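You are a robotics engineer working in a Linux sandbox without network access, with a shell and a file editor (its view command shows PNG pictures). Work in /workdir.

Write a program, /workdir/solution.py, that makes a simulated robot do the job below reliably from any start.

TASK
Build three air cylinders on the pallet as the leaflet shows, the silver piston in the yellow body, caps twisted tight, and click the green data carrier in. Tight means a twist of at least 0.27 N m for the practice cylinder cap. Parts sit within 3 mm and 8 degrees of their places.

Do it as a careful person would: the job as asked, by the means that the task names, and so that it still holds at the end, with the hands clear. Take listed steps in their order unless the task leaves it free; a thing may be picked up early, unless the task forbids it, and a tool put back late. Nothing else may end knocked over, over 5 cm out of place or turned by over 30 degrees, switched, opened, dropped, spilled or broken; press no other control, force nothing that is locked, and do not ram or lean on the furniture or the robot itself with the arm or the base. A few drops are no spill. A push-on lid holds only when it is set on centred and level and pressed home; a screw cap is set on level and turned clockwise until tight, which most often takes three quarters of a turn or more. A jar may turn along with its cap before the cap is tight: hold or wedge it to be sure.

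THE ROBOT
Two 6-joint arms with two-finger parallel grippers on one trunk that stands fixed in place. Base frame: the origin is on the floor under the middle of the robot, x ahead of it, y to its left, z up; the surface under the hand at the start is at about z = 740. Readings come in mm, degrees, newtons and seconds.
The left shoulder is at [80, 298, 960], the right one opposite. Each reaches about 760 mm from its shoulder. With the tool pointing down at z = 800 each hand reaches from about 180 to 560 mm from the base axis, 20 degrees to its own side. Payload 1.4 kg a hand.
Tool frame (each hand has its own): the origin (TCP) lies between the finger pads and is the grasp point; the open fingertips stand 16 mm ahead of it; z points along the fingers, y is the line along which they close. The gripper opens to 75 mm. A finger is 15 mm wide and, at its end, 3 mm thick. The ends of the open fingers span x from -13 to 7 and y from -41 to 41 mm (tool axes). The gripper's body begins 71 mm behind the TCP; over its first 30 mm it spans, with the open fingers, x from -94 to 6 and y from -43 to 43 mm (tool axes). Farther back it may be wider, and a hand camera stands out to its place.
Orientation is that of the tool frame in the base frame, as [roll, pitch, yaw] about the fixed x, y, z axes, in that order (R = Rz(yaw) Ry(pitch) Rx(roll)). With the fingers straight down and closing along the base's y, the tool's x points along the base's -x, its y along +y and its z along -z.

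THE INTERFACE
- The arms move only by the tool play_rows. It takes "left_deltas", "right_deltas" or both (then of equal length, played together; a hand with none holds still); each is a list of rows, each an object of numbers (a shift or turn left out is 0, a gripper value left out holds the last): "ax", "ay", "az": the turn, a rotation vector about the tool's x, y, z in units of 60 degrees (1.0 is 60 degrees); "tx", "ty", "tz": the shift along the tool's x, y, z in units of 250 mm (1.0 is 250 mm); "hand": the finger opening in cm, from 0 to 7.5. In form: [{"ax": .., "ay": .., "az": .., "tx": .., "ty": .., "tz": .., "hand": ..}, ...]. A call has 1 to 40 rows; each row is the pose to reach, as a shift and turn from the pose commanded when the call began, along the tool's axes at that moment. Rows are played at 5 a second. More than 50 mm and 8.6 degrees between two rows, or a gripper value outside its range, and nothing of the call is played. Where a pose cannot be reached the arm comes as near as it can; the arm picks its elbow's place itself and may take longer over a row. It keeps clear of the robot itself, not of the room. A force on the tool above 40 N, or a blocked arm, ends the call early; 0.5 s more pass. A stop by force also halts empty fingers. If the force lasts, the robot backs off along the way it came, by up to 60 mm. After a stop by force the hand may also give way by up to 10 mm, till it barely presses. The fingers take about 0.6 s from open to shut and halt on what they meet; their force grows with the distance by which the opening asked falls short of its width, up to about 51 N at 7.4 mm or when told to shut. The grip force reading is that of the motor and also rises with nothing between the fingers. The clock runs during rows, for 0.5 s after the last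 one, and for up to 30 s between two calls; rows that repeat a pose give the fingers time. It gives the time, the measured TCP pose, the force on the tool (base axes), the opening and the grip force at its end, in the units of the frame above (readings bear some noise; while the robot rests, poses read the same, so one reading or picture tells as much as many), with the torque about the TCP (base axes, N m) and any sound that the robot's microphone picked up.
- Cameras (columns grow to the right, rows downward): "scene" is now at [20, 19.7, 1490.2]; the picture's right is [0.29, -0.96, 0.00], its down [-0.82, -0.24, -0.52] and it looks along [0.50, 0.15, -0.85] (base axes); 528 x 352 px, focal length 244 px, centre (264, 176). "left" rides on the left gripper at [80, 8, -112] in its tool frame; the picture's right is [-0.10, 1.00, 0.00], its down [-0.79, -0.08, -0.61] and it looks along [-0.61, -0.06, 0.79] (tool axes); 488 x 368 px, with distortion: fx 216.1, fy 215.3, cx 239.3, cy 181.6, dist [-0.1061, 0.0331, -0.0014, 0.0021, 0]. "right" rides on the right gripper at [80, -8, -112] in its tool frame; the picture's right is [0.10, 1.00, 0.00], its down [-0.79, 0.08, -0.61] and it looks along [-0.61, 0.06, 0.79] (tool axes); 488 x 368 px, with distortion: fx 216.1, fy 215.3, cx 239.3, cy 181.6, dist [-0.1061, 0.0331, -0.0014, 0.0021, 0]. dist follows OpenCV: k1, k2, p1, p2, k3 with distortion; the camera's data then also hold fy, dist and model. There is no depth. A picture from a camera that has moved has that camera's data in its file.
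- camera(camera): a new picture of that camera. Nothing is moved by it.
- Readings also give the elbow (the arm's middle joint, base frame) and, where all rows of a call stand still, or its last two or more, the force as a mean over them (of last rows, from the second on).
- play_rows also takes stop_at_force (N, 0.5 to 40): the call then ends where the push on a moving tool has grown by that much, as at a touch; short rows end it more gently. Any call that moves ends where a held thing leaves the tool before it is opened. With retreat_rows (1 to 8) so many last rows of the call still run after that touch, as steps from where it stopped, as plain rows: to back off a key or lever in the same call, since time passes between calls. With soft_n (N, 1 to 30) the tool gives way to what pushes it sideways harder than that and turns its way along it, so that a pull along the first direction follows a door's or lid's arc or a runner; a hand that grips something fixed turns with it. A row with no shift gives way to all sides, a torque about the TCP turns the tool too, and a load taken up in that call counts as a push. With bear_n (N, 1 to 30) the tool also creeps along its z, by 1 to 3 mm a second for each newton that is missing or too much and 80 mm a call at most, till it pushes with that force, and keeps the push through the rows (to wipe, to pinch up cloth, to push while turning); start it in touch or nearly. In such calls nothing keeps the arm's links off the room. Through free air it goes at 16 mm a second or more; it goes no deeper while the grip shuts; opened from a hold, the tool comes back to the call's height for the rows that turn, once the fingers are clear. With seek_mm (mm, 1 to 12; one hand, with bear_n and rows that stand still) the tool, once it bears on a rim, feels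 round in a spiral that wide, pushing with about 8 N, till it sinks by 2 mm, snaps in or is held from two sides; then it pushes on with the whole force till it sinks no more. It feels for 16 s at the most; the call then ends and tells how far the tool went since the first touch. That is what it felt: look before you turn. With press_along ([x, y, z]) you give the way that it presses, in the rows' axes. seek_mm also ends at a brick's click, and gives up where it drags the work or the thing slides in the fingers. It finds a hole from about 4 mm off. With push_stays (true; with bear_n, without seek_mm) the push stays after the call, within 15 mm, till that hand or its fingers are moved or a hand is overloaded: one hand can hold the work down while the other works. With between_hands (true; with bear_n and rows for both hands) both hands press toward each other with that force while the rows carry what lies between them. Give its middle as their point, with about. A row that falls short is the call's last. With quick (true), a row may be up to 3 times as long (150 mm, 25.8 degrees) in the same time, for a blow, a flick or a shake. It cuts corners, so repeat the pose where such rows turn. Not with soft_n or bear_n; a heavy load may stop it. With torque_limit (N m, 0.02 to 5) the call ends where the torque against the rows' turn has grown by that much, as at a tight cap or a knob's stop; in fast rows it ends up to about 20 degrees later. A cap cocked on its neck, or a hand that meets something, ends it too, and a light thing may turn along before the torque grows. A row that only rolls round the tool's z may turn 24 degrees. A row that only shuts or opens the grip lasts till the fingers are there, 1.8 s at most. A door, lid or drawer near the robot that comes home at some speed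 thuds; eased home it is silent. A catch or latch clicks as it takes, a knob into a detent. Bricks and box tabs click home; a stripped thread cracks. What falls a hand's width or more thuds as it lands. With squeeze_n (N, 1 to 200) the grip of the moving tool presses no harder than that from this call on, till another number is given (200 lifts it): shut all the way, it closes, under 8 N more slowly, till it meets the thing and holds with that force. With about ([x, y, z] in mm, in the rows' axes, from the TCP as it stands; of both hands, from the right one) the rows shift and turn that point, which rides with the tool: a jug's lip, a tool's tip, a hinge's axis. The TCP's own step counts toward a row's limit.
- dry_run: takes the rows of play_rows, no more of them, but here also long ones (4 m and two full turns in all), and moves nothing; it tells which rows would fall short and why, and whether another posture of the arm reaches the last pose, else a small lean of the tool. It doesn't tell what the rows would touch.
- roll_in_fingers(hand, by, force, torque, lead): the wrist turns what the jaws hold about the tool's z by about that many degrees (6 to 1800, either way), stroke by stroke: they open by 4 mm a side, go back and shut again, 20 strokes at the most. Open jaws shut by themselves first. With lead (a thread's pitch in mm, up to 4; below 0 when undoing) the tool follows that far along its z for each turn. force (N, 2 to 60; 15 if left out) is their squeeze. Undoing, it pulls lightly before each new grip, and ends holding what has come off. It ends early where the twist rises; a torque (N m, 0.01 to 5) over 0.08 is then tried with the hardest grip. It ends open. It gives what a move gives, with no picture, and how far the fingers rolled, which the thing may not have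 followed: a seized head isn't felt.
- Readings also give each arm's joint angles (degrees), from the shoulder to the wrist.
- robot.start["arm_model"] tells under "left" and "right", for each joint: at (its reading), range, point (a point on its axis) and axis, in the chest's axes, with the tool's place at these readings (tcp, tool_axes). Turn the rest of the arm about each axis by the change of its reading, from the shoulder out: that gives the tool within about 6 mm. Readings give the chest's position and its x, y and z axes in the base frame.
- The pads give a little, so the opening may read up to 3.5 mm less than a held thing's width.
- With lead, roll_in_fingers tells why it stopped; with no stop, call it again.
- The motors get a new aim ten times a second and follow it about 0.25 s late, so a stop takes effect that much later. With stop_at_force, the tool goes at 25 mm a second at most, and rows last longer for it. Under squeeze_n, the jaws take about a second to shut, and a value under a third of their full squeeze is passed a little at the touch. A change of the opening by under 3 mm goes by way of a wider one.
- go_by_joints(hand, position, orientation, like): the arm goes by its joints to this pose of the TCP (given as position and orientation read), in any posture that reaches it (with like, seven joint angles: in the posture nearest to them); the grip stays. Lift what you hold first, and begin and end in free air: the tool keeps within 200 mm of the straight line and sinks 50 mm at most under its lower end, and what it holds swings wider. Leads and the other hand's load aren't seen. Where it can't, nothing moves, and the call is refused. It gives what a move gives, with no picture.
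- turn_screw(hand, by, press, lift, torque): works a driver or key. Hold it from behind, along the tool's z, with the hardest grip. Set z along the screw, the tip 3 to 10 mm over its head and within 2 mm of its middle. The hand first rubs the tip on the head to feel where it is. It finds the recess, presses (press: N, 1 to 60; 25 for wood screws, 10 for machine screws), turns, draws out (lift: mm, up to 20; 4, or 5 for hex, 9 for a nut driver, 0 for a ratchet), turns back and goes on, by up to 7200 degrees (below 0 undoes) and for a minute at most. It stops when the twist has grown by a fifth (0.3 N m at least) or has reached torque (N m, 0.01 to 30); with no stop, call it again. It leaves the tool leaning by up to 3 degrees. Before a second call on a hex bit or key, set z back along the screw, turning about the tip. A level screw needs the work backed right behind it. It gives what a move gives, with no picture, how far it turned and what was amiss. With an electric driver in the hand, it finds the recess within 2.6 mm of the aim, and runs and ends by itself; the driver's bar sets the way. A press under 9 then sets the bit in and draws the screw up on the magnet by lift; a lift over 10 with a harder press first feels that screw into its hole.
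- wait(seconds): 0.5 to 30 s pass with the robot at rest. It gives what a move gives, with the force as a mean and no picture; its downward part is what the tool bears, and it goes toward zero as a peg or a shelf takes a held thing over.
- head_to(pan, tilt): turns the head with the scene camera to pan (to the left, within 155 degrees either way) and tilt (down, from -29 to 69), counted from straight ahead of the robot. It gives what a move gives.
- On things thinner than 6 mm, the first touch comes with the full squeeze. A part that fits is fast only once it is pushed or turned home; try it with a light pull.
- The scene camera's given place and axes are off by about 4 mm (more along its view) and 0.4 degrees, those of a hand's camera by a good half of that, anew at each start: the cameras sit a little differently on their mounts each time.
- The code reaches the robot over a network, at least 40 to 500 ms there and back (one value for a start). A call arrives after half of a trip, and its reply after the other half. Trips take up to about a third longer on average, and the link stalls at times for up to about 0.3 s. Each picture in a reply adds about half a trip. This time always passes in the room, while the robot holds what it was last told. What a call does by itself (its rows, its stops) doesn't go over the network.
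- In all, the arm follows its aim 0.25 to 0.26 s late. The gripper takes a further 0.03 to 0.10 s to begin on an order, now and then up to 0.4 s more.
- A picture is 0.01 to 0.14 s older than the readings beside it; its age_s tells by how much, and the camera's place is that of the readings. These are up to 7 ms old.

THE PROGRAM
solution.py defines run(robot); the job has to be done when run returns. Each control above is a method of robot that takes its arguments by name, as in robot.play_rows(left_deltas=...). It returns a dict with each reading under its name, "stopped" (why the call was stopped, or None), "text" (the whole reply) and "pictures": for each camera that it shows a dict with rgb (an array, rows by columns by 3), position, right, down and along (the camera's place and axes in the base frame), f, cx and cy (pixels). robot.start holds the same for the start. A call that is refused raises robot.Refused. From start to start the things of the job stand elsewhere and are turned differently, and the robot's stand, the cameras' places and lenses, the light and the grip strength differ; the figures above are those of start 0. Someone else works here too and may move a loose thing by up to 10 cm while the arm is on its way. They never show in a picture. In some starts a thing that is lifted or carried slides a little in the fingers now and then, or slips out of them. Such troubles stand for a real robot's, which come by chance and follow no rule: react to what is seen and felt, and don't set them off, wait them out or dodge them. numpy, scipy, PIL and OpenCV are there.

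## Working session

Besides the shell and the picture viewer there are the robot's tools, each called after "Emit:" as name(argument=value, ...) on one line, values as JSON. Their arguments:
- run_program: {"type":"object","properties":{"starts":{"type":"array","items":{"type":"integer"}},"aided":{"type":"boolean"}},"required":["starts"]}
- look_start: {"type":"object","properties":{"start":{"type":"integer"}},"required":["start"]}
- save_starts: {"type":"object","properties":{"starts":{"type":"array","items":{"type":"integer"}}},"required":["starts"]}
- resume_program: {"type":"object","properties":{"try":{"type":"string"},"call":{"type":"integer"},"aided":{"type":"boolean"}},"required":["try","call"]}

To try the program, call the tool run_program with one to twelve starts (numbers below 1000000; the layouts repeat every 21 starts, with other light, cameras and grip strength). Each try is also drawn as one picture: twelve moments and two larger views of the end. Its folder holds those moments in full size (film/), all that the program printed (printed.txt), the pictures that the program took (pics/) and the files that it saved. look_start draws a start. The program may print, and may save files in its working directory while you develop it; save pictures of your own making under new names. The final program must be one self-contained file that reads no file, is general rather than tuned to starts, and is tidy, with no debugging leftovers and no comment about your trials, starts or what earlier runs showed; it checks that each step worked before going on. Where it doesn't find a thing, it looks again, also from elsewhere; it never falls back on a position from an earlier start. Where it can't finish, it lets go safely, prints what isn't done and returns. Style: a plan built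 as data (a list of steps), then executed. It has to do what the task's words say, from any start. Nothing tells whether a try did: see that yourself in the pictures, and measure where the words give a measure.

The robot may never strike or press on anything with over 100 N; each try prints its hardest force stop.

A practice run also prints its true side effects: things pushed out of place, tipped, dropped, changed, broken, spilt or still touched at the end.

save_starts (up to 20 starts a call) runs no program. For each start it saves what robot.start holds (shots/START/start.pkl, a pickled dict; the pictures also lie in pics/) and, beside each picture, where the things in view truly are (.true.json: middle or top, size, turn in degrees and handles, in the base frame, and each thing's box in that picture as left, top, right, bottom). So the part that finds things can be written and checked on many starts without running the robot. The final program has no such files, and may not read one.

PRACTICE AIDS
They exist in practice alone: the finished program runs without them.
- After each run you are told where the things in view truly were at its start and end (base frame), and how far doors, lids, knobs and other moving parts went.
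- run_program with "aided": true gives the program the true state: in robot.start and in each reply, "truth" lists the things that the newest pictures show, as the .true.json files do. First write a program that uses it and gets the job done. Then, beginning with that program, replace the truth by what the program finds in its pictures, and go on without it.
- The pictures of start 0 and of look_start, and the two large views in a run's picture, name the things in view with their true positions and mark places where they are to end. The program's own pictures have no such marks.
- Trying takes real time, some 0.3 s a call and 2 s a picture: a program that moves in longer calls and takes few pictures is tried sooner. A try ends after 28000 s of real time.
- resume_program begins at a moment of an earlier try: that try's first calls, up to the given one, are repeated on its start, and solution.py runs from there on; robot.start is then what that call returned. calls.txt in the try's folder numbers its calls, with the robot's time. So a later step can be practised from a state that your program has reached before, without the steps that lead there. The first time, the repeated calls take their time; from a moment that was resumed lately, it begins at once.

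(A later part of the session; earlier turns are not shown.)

```bash
cd /workdir && wc -l src/* dev/* tools/* && cat src/a_base.py src/b_arm.py
```

```text
   128 src/a_base.py
   294 src/b_arm.py
   230 src/c_view.py
   271 src/d_things.py
   136 src/e_find.py
   251 src/f_world.py
   147 src/g_ways.py
   333 src/h_skills.py
   248 src/i_job.py
    73 dev/aid.py
    36 dev/e1.py
    35 dev/e10.py
    26 dev/e11.py
    38 dev/e12.py
    38 dev/e13.py
    60 dev/e14.py
    37 dev/e15.py
    13 dev/e16.py
    16 dev/e2.py
    25 dev/e3.py
    35 dev/e4.py
    42 dev/e5.py
    21 dev/e6.py
    11 dev/e7.py
    14 dev/e8.py
    19 dev/e9.py
    15 dev/exp1.py
    19 dev/log.py
     1 dev/short.py
    82 dev/trace.py
    84 tools/ba.py
    30 tools/base.py
     6 tools/build.py
    20 tools/cam.py
    25 tools/drift.py
     8 tools/ed.py
    37 tools/edge.py
    52 tools/gather.py
    20 tools/jl.py
    38 tools/kin.py
    11 tools/lay.py
    17 tools/lay2.py
    67 tools/off.py
    14 tools/plot.py
     7 tools/ps.py
    56 tools/rep.py
    44 tools/rp.py
    14 tools/sheet.py
  3244 total
"""Builds three air cylinders on the pallet and clicks the data carrier in.

Lengths are in mm and angles in radians unless a name says otherwise. One Gaussian belief holds
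the errors of both arms and of the cameras together with the pose of every thing; each picture
sharpens it by fitting the things' edges. The job itself is the list PLAN at the end of the file.
"""
from dataclasses import dataclass, field, replace

import cv2
import numpy as np
from scipy.spatial.transform import Rotation

DEG = np.pi / 180
UP = np.array([0.0, 0.0, 1.0])
TABLE = 740.0


class Trouble(Exception):
    """A step did not work out."""


# ---------------------------------------------------------------- geometry

def rot(vector):
    return Rotation.from_rotvec(vector).as_matrix()


def turn_of(matrix):
    return Rotation.from_matrix(matrix).as_rotvec()


def norm(v):
    return np.sqrt(np.einsum("...i,...i", v, v))


def unit(v):
    v = np.asarray(v, float)
    return v / (norm(v)[..., None] + 1e-12)


def wrap(angle):
    return (angle + np.pi) % (2 * np.pi) - np.pi


def lean_of(axis):
    """The angle between an axis and the vertical."""
    return np.arccos(np.clip(axis[2], -1, 1))


def stands(axes):
    return lean_of(axes[:, 2]) < 40 * DEG


def turn_between(a, b):
    """The shortest rotation that takes direction a to direction b."""
    cross = np.cross(a, b)
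    return rot(unit(cross) * np.arctan2(norm(cross), a @ b))


def tool_axes(yaw, tilt):
    """Fingers down and closing across the heading yaw; tilt swings their tips along it."""
    return rot(UP * yaw) @ rot([0, -tilt, 0]) @ np.diag([-1.0, 1.0, -1.0])


def carried(twists, arm):
    """Twists (6 x n: shift, turn) taken about a point that lies arm away."""
    return np.vstack([twists[:3] + np.cross(twists[3:].T, arm).T, twists[3:]])


def turned(axes, twists):
    return np.vstack([axes @ twists[:3], axes @ twists[3:]])


class Belief:
    """A Gaussian over named blocks of unknowns."""

    def __init__(self):
        self.mean, self.cov, self.place = np.zeros(0), np.zeros((0, 0)), {}

    def __getitem__(self, key):
        return self.mean[self.place[key]]

    def put(self, key, mean, sigma):
        """Starts a block afresh; sigma is a list of deviations or a covariance."""
        if key not in self.place:
            self.place[key] = slice(len(self.mean), len(self.mean) + len(mean))
            self.mean, self.cov = np.pad(self.mean, (0, len(mean))), np.pad(self.cov, (0, len(mean)))
        self.fade(key, 0.0, sigma)
        self.mean[self.place[key]] = mean

    def fade(self, key, keep, sigma):
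        """Lets a block forget: keep is the share of it that stays."""
        at = self.place[key]
        self.mean[at] *= keep
        self.cov[at] *= keep
        self.cov[:, at] *= keep
        self.loosen(key, sigma, 1 - keep ** 2)

    def loosen(self, key, sigma, share=1.0):
        at, sigma = self.place[key], np.asarray(sigma, float)
        self.cov[at, at] += share * (sigma if sigma.ndim == 2 else np.diag(sigma ** 2))

    def derive(self, key, mean, slopes):
        """Makes a block a linear function of what is believed now."""
        at, cross = self.place[key], slopes @ self.cov
        own = cross @ slopes.T
        self.cov[at], self.cov[:, at] = cross, cross.T
        self.cov[at, at] = own
        self.mean[at] = mean

    def slopes(self, parts):
        """One matrix over all unknowns from the matrices of single blocks."""
        matrix = np.zeros((len(next(iter(parts.values()))), len(self.mean)))
        for key, part in parts.items():
            matrix[:, self.place[key]] += part
        return matrix

    def spread(self, slopes):
        return slopes @ self.cov @ slopes.T

    def learn(self, slopes, miss, noise):
        """Takes in that slopes @ (truth - mean) was measured as miss, with covariance noise."""
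        gain = self.cov @ slopes.T @ np.linalg.inv(self.spread(slopes) + noise)
        self.mean += gain @ miss
        self.cov -= gain @ slopes @ self.cov
        self.cov = (self.cov + self.cov.T) / 2


# ---------------------------------------------------------------- the arms

JOINTS = [0, 1, 3, 4, 5, 6]
MIDDLE = np.array([0, 40, 80, 60, 90, 0]) * DEG
FRICTION = np.array([[0.40, 1.55, 0.60, 1.15, 1.0, 0.85], [0.40, 1.85, 1.20, 1.15, 1.0, 0.85]]) * DEG
STIFFNESS = np.array([80, 80, 80, 10, 10, 10]) * 1000.0
PLAY = 0.12 * DEG
LEAD = 9 * DEG
FINE, RUN_UP = [1, 3, 4], np.array([0, 0.8, 0, 1.5, 1.5, 0]) * DEG
WIND_UP = np.array([4, 12, 6, 4, 4, 6])
# How the true joint angles differ from their readings: offset, scale, sag and wind-up.
JOINT_ERROR = np.array([[0, 0, 0, 0, 0, 0], [0, 0, 0, 0, 0, 0], [0, 0, 0, 0.4, 0.2, 0],
                        [-0.14, -0.04, -0.02, -0.03, -0.11, -0.06]])
JOINT_DOUBT = np.array([[1.5, 1.2, 1.5, 1.8, 1.8, 2.0], [1.4, 1.2, 0.8, 0.7, 0.6, 0.3], [0, 0.1, 0.1, 0.4, 0.3, 0],
                        [0.03] * 6])
# Errors of the build: the mounting's shift and lean, link lengths, skew of the axes.
BUILD_DOUBT = np.r_[6, 6, 3, 0.9 * DEG, 0.9 * DEG, [2.5] * 3, [1.5] * 3, [0.2 * DEG] * 10]
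WOBBLE = np.r_[np.array([0.05, 0.06, 0.08, 0.08, 0.08, 0.08]) * DEG, 0.6, 0.6, 0.6]
MOUNT_DOUBT = np.r_[2.3, 2.0, 2.3, [0.25 * DEG] * 3]


class Arm:
    """One arm: its kinematics, what is believed of its errors, and moves that allow for friction."""

    def __init__(self, robot, belief, name):
        self.robot, self.belief, self.name = robot, belief, name
        self.side = 1 if name == "left" else -1
        model, chest = robot.start["arm_model"][name], np.array(robot.start["chest position"])
        self.zero = np.array(model["at"])[JOINTS] * DEG
        self.limits = np.array(model["range"])[JOINTS] * DEG
        self.points, self.axes = np.array(model["point"])[JOINTS] + chest, unit(np.array(model["axis"])[JOINTS])
        self.tool = np.array(model["tcp"]) + chest, rot(turn_of(np.array(model["tool_axes"]).T))
        belief.put((name, "joints"), JOINT_ERROR.ravel(), JOINT_DOUBT.ravel())
        for key, doubt in (("build", BUILD_DOUBT), ("wobble", WOBBLE), ("mount", MOUNT_DOUBT)):
            belief.put((name, key), 0 * doubt, doubt)
        self.q, self.slack, self.lag = self.zero, np.zeros(6), FRICTION.copy()
        self.overrun, self.reading, self.partner = np.full(6, 0.12 * DEG), None, None
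        self.take(robot.start)
        self.aim, self.held, self.adrift, self.parked = self.q, None, False, False
        place, axes = self.chain(self.q)[:2]
        eye, sight = camera_pose(robot.start["pictures"][name])
        self.mount = axes.T @ (eye - place), axes.T @ sight

    # -- kinematics

    def chain(self, q):
        """The tool's place and axes, and each joint's point and axis, at joint angles q."""
        turns = rot(self.axes * (q - self.zero)[:, None])
        axes, shift, points, directions = np.eye(3), np.zeros(3), [], []
        for point, axis, turn in zip(self.points, self.axes, turns):
            points.append(axes @ point + shift)
            directions.append(axes @ axis)
            axes, shift = axes @ turn, shift + axes @ (point - turn @ point)
        return axes @ self.tool[0] + shift, axes @ self.tool[1], np.array(points), np.array(directions)

    def jacobian(self, q):
        place, axes, points, directions = self.chain(q)
        return place, axes, np.vstack([np.cross(directions, place - points).T, directions.T])

    def solve(self, place, axes, seed=None):
        """Joint angles for a pose of the model's tool, and whether they reach it."""
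        q = self.facing(place) if seed is None else seed
        weight = np.r_[1, 1, 1, 200, 200, 200]
        for _ in range(14):
            at, now, slopes = self.jacobian(q)
            miss, slopes = np.r_[place - at, turn_of(axes @ now.T)] * weight, slopes * weight[:, None]
            if norm(miss) < 0.02:
                break
            step = np.linalg.solve(slopes.T @ slopes + 9 * np.eye(6), slopes.T @ miss)
            q = np.clip(q + step * min(1, 0.4 / abs(step).max()), *self.limits.T)
        return q, norm(miss) < 0.5

    def heading(self, place):
        """The direction from the shoulder to a place."""
        return np.arctan2(*(place[:2] - self.points[0, :2])[::-1])

    def strain(self, q):
        """How awkward readings are: 0 with a well bent elbow, endless near the ends of the joints' ranges."""
        if q[2] < 34 * DEG or (abs(q[:, None] - self.limits) < 5 * DEG).any():
            return np.inf
        return max(62 * DEG - q[2], 0) / (8 * DEG)

    def facing(self, place):
        return MIDDLE + np.r_[self.heading(place) * self.axes[0, 2], np.zeros(5)]

    def true_pose(self, q=None, with_slopes=False):
        """Where the tool is believed truly to be at readings q, and how that hangs on the belief."""
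        here = q is None
        q = self.q if here else q
        place, _, points, directions = self.chain(q)
        masses = [1.2, 0.9, 0.4, 0.4, 0.8]
        centres = [points[1:3].mean(0), points[2:4].mean(0), points[3], points[4], 0.6 * points[5] + 0.4 * place]
        borne = np.array([[1, 1, 1, 1, 1]] * 2 + [[0, 1, 1, 1, 1], [0, 0, 0, 1, 1]] + [[0, 0, 0, 0, 1]] * 2) * masses
        weight = (np.cross(borne @ centres - borne.sum(1)[:, None] * points, -9.81e-3 * UP) * directions).sum(1)
        causes = np.array([np.ones(6), q - MIDDLE, weight, here * np.clip((self.aim - q) / DEG, -WIND_UP, WIND_UP)]) * DEG
        wobble, joints = self.belief[self.name, "wobble"], self.belief[self.name, "joints"].reshape(4, 6)
        error = (causes * joints).sum(0) + wobble[:6]
        error[0] -= PLAY * self.slack[0]
        place, axes, points, directions = self.chain(q + error)
        shifts = np.vstack([np.eye(3), unit(np.diff(points, axis=0)[1:4]), directions[4],
                            np.cross(directions[4], directions[3]), np.cross(directions[4], directions[5])])
        across = unit(np.cross(directions[1:], np.diff(points, axis=0)))
        skews = np.vstack([np.eye(3)[:2], across, np.cross(across, directions[1:])])
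        pivots = np.vstack([points[[0, 0]], points[1:], points[1:]])
        shifts, skews = np.hstack([shifts, 0 * shifts]), np.hstack([np.cross(skews, place - pivots), skews])
        build = np.vstack([shifts[:3], skews[:2], shifts[3:], skews[2:]]).T
        twist = build @ self.belief[self.name, "build"]
        pose = place + twist[:3] + wobble[6:], rot(twist[3:]) @ axes
        if not with_slopes:
            return pose
        moves = np.vstack([np.cross(directions, place - points).T, directions.T])
        return pose + (self.belief.slopes({(self.name, "joints"): np.hstack([moves * cause for cause in causes]),
                                           (self.name, "build"): build,
                                           (self.name, "wobble"): np.hstack([moves, np.eye(6, 3)])}),)

    def joints_for(self, place, axes, seed=None):
        """The readings at which the tool truly has this pose, and whether the arm reaches it."""
        q = self.solve(place, axes, seed)[0] if seed is None else seed
        for _ in range(3):
            (true_place, true_axes), (model_place, model_axes) = self.true_pose(q), self.chain(q)[:2]
            q, reached = self.solve(place - true_place + model_place, axes @ true_axes.T @ model_axes, q)
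        return q, reached

    def doubt(self, share):
        """Takes back a share of what was learnt about the arm's errors."""
        self.belief.loosen((self.name, "joints"), JOINT_DOUBT.ravel(), share)
        self.belief.loosen((self.name, "build"), BUILD_DOUBT, share)

    # -- readings

    def moved_to(self, q):
        step = q - self.q
        self.slack = np.clip(self.slack + step / PLAY, -1, 1)
        self.belief.fade((self.name, "wobble"), np.exp(-np.sqrt(norm(step) / 2)), WOBBLE)
        self.q = q

    def take(self, reply):
        reading = [list(reply[self.name + key]) for key in ("_position", "_orientation", "_joint angles")]
        if reading != self.reading:
            axes = Rotation.from_euler("xyz", reading[1], degrees=True).as_matrix()
            self.moved_to(self.solve(np.array(reading[0]), axes, np.array(reading[2])[JOINTS] * DEG)[0])
        self.reading, self.width = reading, reply[self.name + "_gripper_width"]
        self.moment = np.array(reply[self.name + "_moment"])

    def call(self, control, **arguments):
        try:
            reply = getattr(self.robot, control)(**arguments)
        except self.robot.Refused as refusal:
            raise Trouble(f"the {self.name} arm refuses: {refusal}") from refusal
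        self.take(reply)
        self.partner.take(reply)
        return reply

    def take_camera(self, picture):
        """Follows an arm that has crept on between its last reading and a picture."""
        (eye, sight), (place, axes) = camera_pose(picture), self.chain(self.q)[:2]
        if norm(place + axes @ self.mount[0] - eye) > 0.7:
            axes = sight @ self.mount[1].T
            self.moved_to(self.solve(eye - axes @ self.mount[0], axes, self.q)[0])

    # -- moving

    def rows(self, aims):
        """The commanded joint angles aims with their poses, filled in so that no step is too long."""
        poses = [self.chain(self.aim)[:2] + (self.aim,)]
        for aim in aims:
            count, longest = 0, 1.0
            while longest >= 1:
                count = int(count * longest) + 1
                steps = [self.chain(q)[:2] + (q,) for q in np.linspace(poses[-1][2], aim, count + 1)]
                longest = max(max(norm(b[0] - a[0]) / 48, norm(turn_of(b[1] @ a[1].T)) / (8.3 * DEG))
                              for a, b in zip(steps, steps[1:]))
            poses += steps[1:]
        return poses[1:]

    def play(self, aims, opening=None, **options):
        """Commands a series of joint angles."""
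        poses = self.rows([np.clip(aim, *self.limits.T) for aim in aims])
        self.parked = False
        for first in range(0, len(poses), 40):
            origin, frame = self.chain(self.aim)[:2]
            rows = [dict(zip(("tx", "ty", "tz", "ax", "ay", "az"),
                             np.r_[frame.T @ (place - origin) / 250, turn_of(frame.T @ axes) / (60 * DEG)].tolist()))
                    for place, axes, _ in poses[first:first + 40]]
            if opening is not None:
                rows = [dict(row, hand=float(opening) / 10) for row in rows]
            reply = self.call("play_rows", **{self.name + "_deltas": rows}, **options)
            self.aim = poses[first:first + 40][-1][2]
            if reply["stopped"]:
                self.aim, self.adrift = self.q, True
                raise Trouble(f"the {self.name} arm {reply['stopped']}")
        return reply

    def pulling(self, direction):
        """How far the command must lead each joint to move it in the given direction, or to rest it."""
        return (self.lag[0] - self.lag[1]) / 2 + direction * self.lag.mean(0)

    def follow(self, path, opening=None, load=None, extra=0.0, **options):
        """Moves through a series of readings, leading each joint by its friction (and by extra) and pressing
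        with load, a force and a torque. Moves through free air teach the friction."""
        turning, way, aims = self.q, np.zeros(6), []
        for last, q in zip([self.q] + path, path):
            before, way = way, np.where(abs(q - last) > 1e-5, np.sign(q - last), way)
            turning = np.where(way == before, turning, last)
            bearing = 0 if load is None else load @ self.jacobian(q)[2] / STIFFNESS
            aims.append(q + self.pulling(way) + way * extra + bearing)
        reply = self.play(aims + aims[-1:], opening, **options)
        if load is None:
            moved = way * (self.q - turning) > 0.1 * DEG
            for row, sign in enumerate((1, -1)):
                seen = np.clip(sign * (self.aim - self.q), FRICTION[row] * 0.3, FRICTION[row] * 1.7 + 0.2 * DEG)
                self.lag[row] += 0.25 * (moved & (way == sign)) * (seen - self.lag[row])
        return reply

    def line(self, place, axes, step=30.0):
        """Readings along the straight way from the tool's true pose to another."""
        origin, frame = self.true_pose(self.q)
        turn = turn_of(axes @ frame.T)
        count = int(max(norm(place - origin) / step, norm(turn) / (6 * DEG))) + 1
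        path = [self.q]
        for share in np.arange(1, count + 1) / count:
            path.append(self.joints_for(origin + (place - origin) * share, rot(turn * share) @ frame, path[-1])[0])
        return path[1:]

    def go(self, place, axes, opening=None, step=30.0):
        return self.follow(self.line(place, axes, step), opening)

    def swing(self, goal, opening=None):
        """Goes to readings by the joints, but does not let the tool sag on the way."""
        heights, path = (self.chain(self.q)[0][2], self.chain(goal)[0][2]), []
        for share in np.linspace(0, 1, int(abs(goal - self.q).max() / (15 * DEG)) + 2)[1:-1]:
            q = self.q + (goal - self.q) * share
            place, axes = self.chain(q)[:2]
            path.append(self.solve(np.r_[place[:2], max(place[2], np.interp(share, (0, 1), heights))], axes, q)[0])
        return self.follow(path + [goal], opening)

    def shift(self, by, step=10.0):
        place, axes = self.true_pose(self.q)
        return self.go(place + by, axes, step=step)

    def slopes_at(self, point):
        """How a point of the tool shifts with each joint."""
        _, axes, slopes = self.jacobian(self.q)
        return carried(slopes, axes @ point)[:3]

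    def at(self, point):
        place, axes = self.true_pose(self.q)
        return place + axes @ point

    def press(self, point, force):
        """Bears down with a point of the tool."""
        rise = self.slopes_at(point)[2]
        lead = np.clip(self.pulling(np.sign(-rise)) * (abs(rise) > 30) - force * rise / STIFFNESS, -LEAD, LEAD)
        return self.play([self.q + lead] * 3)

    def dip(self, point):
        """The step of the shoulder alone that lowers a point of the tool by 1 mm, and the point's shift."""
        slope = self.slopes_at(point)[:, 1]
        return -np.eye(6)[1] / slope[2], -slope / slope[2]

    def sink(self, point, depth, pace=3.0, **options):
        """Lowers a point of the tool by a short way, slowly, along the shoulder's arc."""
        step, count = self.dip(point)[0] * depth, int(abs(depth) / pace) + 1
        return self.follow([self.q + step * share for share in np.arange(1, count + 1) / count], **options)

    def nudge(self, step, way):
        """Moves joints by small steps. They stick and slip, so each takes a run-up and arrives going its way."""
        goal, way = self.q + step, way * (step != 0)
        rest, lead = goal + self.pulling(0), way * FRICTION.mean(0)
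        self.play([rest - lead - way * RUN_UP] + [rest + lead - way * self.overrun] * 2)
        self.overrun = np.clip(self.overrun + 0.4 * way * (self.q - goal), -0.6 * DEG, 0.8 * DEG)

    def trim(self, point, target, above=0.0, across=0.5, height=1.5):
        """Brings a point of the tool to where sinking by above takes it to a target close by, with the shoulder
        and the wrist. Returns how far it would then miss the target sideways."""
        for attempt in range(13):
            slopes, step = self.slopes_at(point), -above * self.dip(point)[0]
            step[FINE] += np.linalg.solve(slopes[:, FINE], target - self.at(point))
            misses = abs(step) * norm(slopes.T)
            off = misses > np.where(np.arange(6) == 1, height, across) * (1 + attempt / 12)
            if attempt == 12 or not off.any():
                return norm(misses[3:])
            self.nudge(step * off, np.where(slopes[2] > 40, -1, 1))

    def jump(self, q):
        """Goes by the joints, which also makes the command known."""
        place, axes = self.chain(q)[:2]
        angles = Rotation.from_matrix(axes).as_euler("xyz", degrees=True)
        self.call("go_by_joints", hand=self.name, position=place.tolist(), orientation=angles.tolist())
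        self.aim, self.adrift = q, False

    def grip(self, opening, squeeze=200):
        """Sets the fingers and gives them time."""
        return self.play([self.aim] * 2, opening, squeeze_n=squeeze)
```

```bash
cd /workdir && cat src/h_skills.py
```

```text
# ---------------------------------------------------------------- looking about, taking and putting

CLEAR = TABLE + 68
CRUISE = TABLE + 90
GENTLE, FIRM = 30, 200
# Radius, height and tilt of the poses from which a hand surveys the table.
LOOKOUTS = (350, 915, -12 * DEG), (510, 880, 18 * DEG)


class Hands:
    """What the two hands can do with single parts."""

    def __init__(self, world):
        self.world, self.planner = world, Planner(world)

    # -- getting about

    @staticmethod
    def lowest(arm, place, axes):
        """The height of the lowest point of a hand and its load at a pose."""
        points = hand_points(arm.width)[0]
        if arm.held:
            foot, frame, _ = arm.held.local_pose()
            points = np.vstack([points, arm.held.shape.hull @ frame.T + foot])
        return place[2] + (points @ axes[2]).min()

    def raised(self, arm, place, axes, level):
        """A place that lies higher, and a little nearer to the shoulder, if the hand is under a level there."""
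        rise = max(level - self.lowest(arm, place, axes), 0)
        return place + rise * UP - 0.3 * rise * unit((place - arm.points[0]) * [1, 1, 0])

    def rise(self, arm):
        place, axes = arm.true_pose(arm.q)
        if self.lowest(arm, place, axes) < CLEAR - 5:
            arm.shift((CLEAR - self.lowest(arm, place, axes)) * UP)
            place, axes = arm.true_pose(arm.q)
        if self.lowest(arm, place, axes) < CRUISE - 10:
            arm.go(self.raised(arm, place, axes, CRUISE), axes)

    def park(self, arm):
        if not arm.parked:
            self.rise(arm)
            arm.swing(arm.solve(np.array([230, 480 * arm.side, 960.0]), tool_axes(40 * DEG * arm.side, 0))[0])
            arm.parked = True

    def travel(self, arm, place, axes, opening=None):
        """Takes a hand over everything to a pose in the clear; the other hand makes way."""
        self.park(arm.partner)
        here, frame = arm.true_pose(arm.q)
        if norm(here - place) > 40 or norm(turn_of(axes @ frame.T)) > 35 * DEG or self.lowest(arm, here, frame) < CLEAR - 8:
            self.rise(arm)
            arm.swing(arm.joints_for(self.raised(arm, place, axes, CRUISE), axes)[0], opening)
        arm.go(place, axes, opening)

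    def recover(self):
        """After a trouble: gets the hands clear, and finds out whether they still hold their parts."""
        for arm in sorted(self.world.arms, key=lambda arm: arm.held is not None):
            try:
                if arm.held and arm.width < 4:
                    self.forget(arm.held)
                if not arm.held and not arm.parked:
                    arm.grip(min(arm.width + 14, 75))
                    arm.shift(-35 * arm.true_pose()[1][:, 2])
                self.rise(arm)
                if arm.adrift:
                    arm.jump(arm.q + arm.pulling(0))
            except Trouble as trouble:
                print("While getting clear,", trouble)

    @staticmethod
    def forget(part):
        part.hand_to(None)
        part.known = False

    # -- looking

    def search(self, found, near=None):
        """Looks over the table, beginning near a place, until something is found."""
        lookouts = []
        for arm in self.world.arms:
            for (radius, height, tilt), sense in zip(LOOKOUTS, (1, -1)):
                for heading in np.array([35, 12, -12, -35]) * DEG * sense * arm.side:
                    out = np.array([np.cos(heading), np.sin(heading), 0])
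                    place = arm.points[0] * [1, 1, 0] + radius * out + height * UP
                    lookouts.append((arm, place, tool_axes(heading, tilt), place + 70 * out))
        if near is not None:
            lookouts.sort(key=lambda lookout: norm((lookout[3] - near)[:2]) + 60 * lookout[0].parked)
        for arm, place, axes, _ in lookouts:
            if found():
                break
            self.travel(arm, place, axes, None if arm.held else 75)
            self.world.observe(self.world.look(arm))
        return found()

    def survey(self):
        """Looks at the whole table, with the head and then with the hands."""
        for arm in self.world.arms:
            self.park(arm)
        self.world.robot.head_to(pan=8, tilt=60)
        view = View(self.world.robot.camera(camera="scene")["pictures"]["scene"], self.world.belief)
        self.world.observe(view)
        self.search(lambda: False)

    def see(self, arm, thing, at_load=True):
        """Takes a picture in which a thing has to show where it is believed."""
        if not self.world.track(self.world.look(arm, at_load), thing):
            raise Trouble(f"the {thing.name} is not where it was")

    def find_pallet(self):
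        pallet = self.world.pallet
        near, pallet.known = pallet.pose()[0] if pallet.known else None, False
        if not self.search(lambda: pallet.known, near):
            self.survey()
        if not pallet.known:
            raise Trouble("the pallet is nowhere to be seen")

    def find(self, name, near):
        """The likeliest loose part of a kind. Springs and silver pistons look alike from afar."""
        def untried(*names):
            return [part for part in world.loose(*names) if (part.sightings > 0.6 or part.handled) and not world.failures(part)]

        world = self.world
        if not self.search(lambda: untried(name), near) and name in GREY_PARTS:
            sign = 1 if name == "silver piston" else -1
            part = max((part for part in untried(*GREY_PARTS) if not part.handled), key=lambda part: sign * part.shine, default=None)
            if part:
                part.name, part.shine = name, sign * 99
        if not world.loose(name):
            raise Trouble(f"no {name} is to be seen")
        return (untried(name) or world.loose(name))[0]

    # -- taking

    def hover(self, part, way):
        tip = tip_for(part.shape, *part.pose(), way.axes)
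        place = tip - way.axes @ TIP + 40 * UP
        self.travel(way.arm, place + max(CLEAR - self.lowest(way.arm, place, way.axes), 0) * UP, way.axes, 75)

    def fetch(self, name, seat):
        """Finds a part, makes sure of it from close by, and takes it."""
        world, near = self.world, None
        for _ in range(6):
            part = self.find(name, near)
            way, near = self.planner.toward(part, seat), part.middle()
            if way is None:
                world.letdowns.append((name, near))
                continue
            self.hover(part, way)
            view = world.look(way.arm)
            if part not in world.observe(view):
                part.known = False
            elif part.name == name and norm(part.middle() - near) < 15:
                better = self.planner.toward(part, seat)
                if better and better.arm is way.arm:
                    world.track(view, part)
                    self.hover(part, better)
                    self.take(part, better)
                    return part
        raise Trouble(f"no {name} could be taken")

    def come_down(self, arm, part, tool, tip_at, opening):
        """Brings the open fingers down round a part, till their tips are at tip_at()."""
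        def overlap():
            place, axes = part.pose()
            return place[2] + (part.shape.hull @ axes[2]).max() - tip_at()[2]
        arm.go(tip_at() + (overlap() + 9) * UP - tool @ TIP, tool, opening, step=15)
        self.see(arm, part)
        aside = tool[:, 1] * (tool[:, 1] @ arm.dip(TIP)[1]) * overlap() / 2
        arm.trim(TIP, tip_at() + aside, overlap() + 7, 1.5, 4)
        arm.sink(TIP, (arm.at(TIP) - tip_at())[2])
        self.world.track(self.world.look(arm), part)
        arm.trim(TIP, tip_at(), 0, 1.2, 1.2)

    def close_on(self, arm, part, squeeze):
        """Grips a part, which comes to sit midway between the fingers."""
        arm.grip(0, squeeze)
        if not part.shape.width - 3.5 < arm.width < part.shape.width + 3:
            self.world.letdowns.append((part.name, part.middle()))
            if part.name in GREY_PARTS and 5 < arm.width < 22:
                part.handled, part.shine, part.name = (True, -99, GREY_PARTS[0]) if arm.width > 14 else (True, 99, GREY_PARTS[1])
            raise Trouble(f"the fingers shut to {arm.width:.0f} mm, which is not the part's width")
        part.hand_to(arm)
        foot, axes, slopes = part.local_pose()
        middle, belief = axes[:, 2] * (part.shape.hold + 4), self.world.belief
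        belief.loosen(part, [0.5, 2, 0.3, 2 * DEG, 1 * DEG, 3 * DEG * (not stands(part.pose()[1]))])
        belief.learn(np.vstack([carried(slopes, middle)[1], np.cross(axes[:, 2], [0, 1, 0]) @ slopes[3:]]),
                     -np.array([foot[1] + middle[1], axes[1, 2]]), np.diag([0.2, 0.5 * DEG]) ** 2)

    def take(self, part, way, squeeze=GENTLE):
        arm = way.arm
        self.come_down(arm, part, way.axes, lambda: tip_for(part.shape, *part.pose(), way.axes), way.opening)
        self.close_on(arm, part, squeeze)
        arm.shift(max(CLEAR - self.lowest(arm, *arm.true_pose()), 30) * UP)
        self.world.look(arm)

    # -- putting

    @staticmethod
    def open_on(arm):
        """Takes the push off the fingers and opens them a little."""
        arm.follow([arm.q])
        if arm.held:
            arm.held.hand_to(None)
        arm.grip(min(arm.width + 13, 75))

    def withdraw(self, arm):
        arm.shift(max(CLEAR - self.lowest(arm, *arm.true_pose()), 25) * UP)

    def let_go(self, arm):
        self.open_on(arm)
        self.withdraw(arm)

    def set_aside(self, part):
        """Sets a held part on a free spot: upright if the hand can tilt so far, else lying along the arm."""
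        arm, (foot, axes, _) = part.holder, part.local_pose()
        if part.name == "spring" and abs(upright_tilt(-axes[:, 2])) < abs(upright_tilt(axes[:, 2])):
            foot, axes = foot + axes[:, 2] * part.shape.top, axes @ np.diag([1.0, -1, -1])
            part.put(foot, axes, [0.5, 0.2, 0.5, 0.01, 0.03, 0.01])
        tilt = upright_tilt(axes[:, 2])
        upright = self.planner.rights(part, axes[:, 2]) or "cylinder" in part.name
        tilt = np.clip(tilt if upright else tilt - np.sign(tilt) * 90 * DEG, *TILT_RANGE)
        spot, way = self.planner.setting_down(arm, part, tilt)
        hull = (part.shape.hull @ axes.T + foot) @ way.axes.T
        place = spot - np.r_[hull.mean(0)[:2], hull[:, 2].min()]
        self.travel(arm, place + (CLEAR - TABLE) * UP, way.axes)
        self.world.observe(self.world.look(arm))
        if min(thing.gap(spot + 3 * UP) for thing in self.planner.obstacles(part)) < part.shape.radius + 8:
            raise Trouble("the spot is not free any more")
        arm.go(place + 8 * UP, way.axes, step=12)
        self.world.look(arm)
        arm.sink(foot, self.lowest_of(part) - TABLE + 2.5, load=np.zeros(6))
        middle, axis = part.middle(), UP if upright else part.pose()[1][:, 2]
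        self.let_go(arm)
        place = middle - axis * part.shape.top / 2
        part.put(np.r_[place[:2], TABLE] if upright else place, turn_between(UP, axis), [3, 3, 0.1, 0, 0, 0])
        part.coils, part.sightings = 0.0, 2.0

    @staticmethod
    def lowest_of(part):
        place, axes = part.pose()
        return place[2] + (part.shape.hull @ axes[2]).min()

    @staticmethod
    def over(part, target, yaw, axis=UP):
        """The tool's pose at which a held part has its foot at a target and points along an axis."""
        foot, axes, _ = part.local_pose()
        tool = tool_axes(yaw, 0)
        tool = turn_between(UP, axis) @ turn_between(tool @ axes[:, 2], UP) @ tool
        return target - tool @ foot, tool

    def way_to(self, part, seat):
        """The way in which the hand that holds a part brings it to a seat, or None."""
        tilt = upright_tilt(part.local_pose()[1][:, 2])
        return self.planner.putting(part.holder, part, tilt, seat) if -20 * DEG < tilt < 55 * DEG else None

    def carry_to(self, part, seat):
        """Brings a held part high over its seat, which may have been moved. Returns the hand's yaw."""
        arm, world = part.holder, self.world
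        for _ in range(4):
            way, target = self.way_to(part, seat), seat.place(seat.rim + 40)
            if way is None:
                raise Trouble("the seat is out of this hand's reach")
            self.travel(arm, *self.over(part, target, way.yaw, seat.axis(arm)))
            if not world.track(world.look(arm), seat.host):
                self.find_pallet()
            elif norm((seat.place() - target)[:2]) < 12:
                return way.yaw
        raise Trouble(f"the {seat.host.name} does not show")

    def lead_in(self, part, seat):
        """Lowers a held part's foot into the opening. Deep in a bore, the height reached tells whether it is in."""
        arm, yaw, slim = part.holder, self.carry_to(part, seat), part.shape.radius < 12
        for shift in (3, 7, -1):
            def target():
                return seat.place(seat.rim) + shift * seat.lean * seat.outward(arm)
            arm.go(*self.over(part, target() + (seat.height + 2) * UP, yaw, seat.axis(arm)), step=10)
            for attempt in range(4):
                self.see(arm, seat.host, at_load=not slim)
                before = arm.q
                miss = arm.trim(part.local_pose()[0], target(), seat.height, 0.45 + 0.15 * attempt, 2.2)
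                if arm.q is before:
                    break
            if miss > 1.5:
                raise Trouble(f"the {part.name} does not come over its seat")
            arm.sink(part.local_pose()[0], (part.pose()[0] - target())[2] + seat.depth, load=np.zeros(6))
            if seat.rim < 10 or (target() - part.pose()[0])[2] > 4.5:
                return

    def feel_over(self, arm, part, seat):
        """Shuts the fingers just over a body. A part that sticks out is pinched upright, from changing sides,
        till it drops in."""
        def tip():
            return seat.host.pose()[0] + (seat.host.shape.top + 6 + 6 * norm(tool[:2, 2])) * UP

        tool = arm.true_pose(arm.q)[1]
        for turn in np.array([45, -45, 0, 45, -45, 0]) * DEG:
            arm.go(tip() - tool @ TIP, tool, 45, step=10)
            arm.trim(TIP, tip(), 0, 1.5, 1.5)
            arm.grip(0, 6)
            empty = arm.width < 3
            arm.grip(60)
            self.withdraw(arm)
            if empty:
                return
            yaws = arm.heading(tip()) + turn * np.array([1, 0.7, 0.4])
            way = cheapest(best_way(arm, part, lambda _: tip(), tilt, yaws[k:k + 1], self.planner.obstacles(part, seat.host))
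                           for k in range(3) for tilt in TILTS[4::2])
            tool = way.axes if way else tool
            self.travel(arm, tip() + 25 * UP - tool @ TIP, tool)
        raise Trouble(f"the {part.name} sticks out of the {seat.host.name}")

    def check_seated(self, arm, part, seat):
        """Looks whether a part that was let go of sits right. If not, it counts as loose again."""
        def supposing(place, sigma):
            part.put(place, np.eye(3), sigma)
            return match(view, part, world.things)

        view, world = self.world.look(arm), self.world
        world.track(view, seat.host)
        low = supposing(seat.place(), [0.6, 0.6, 0.4, 0.7 * DEG, 0.7 * DEG, 0])
        high = supposing(seat.place(0.7 * seat.rim), [2, 2, 0.25 * seat.rim + 1, 5 * DEG, 5 * DEG, 0])
        self.note = [None if f is None else (round(float(f.quality), 2), int(f.count), round(f.surprise)) for f in (low, high)]
        if high and high.quality > 0.55 and (low is None or low.surprise > 20 or high.evidence > 1.15 * low.evidence):
            adopt(view, part, high)
            place, axes = part.pose()
            self.note.append((place - seat.place(), lean_of(axes[:, 2]) / DEG))
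            if (place - seat.place())[2] > 2 or lean_of(axes[:, 2]) > 4 * DEG:
                part.sightings = 2.0
                raise Trouble(f"the {part.name} rests on the rim")
        part.put(seat.place(), np.eye(3), [0.6, 0.6, 0.2, 0, 0, 0])
        world.track(view, part)
```

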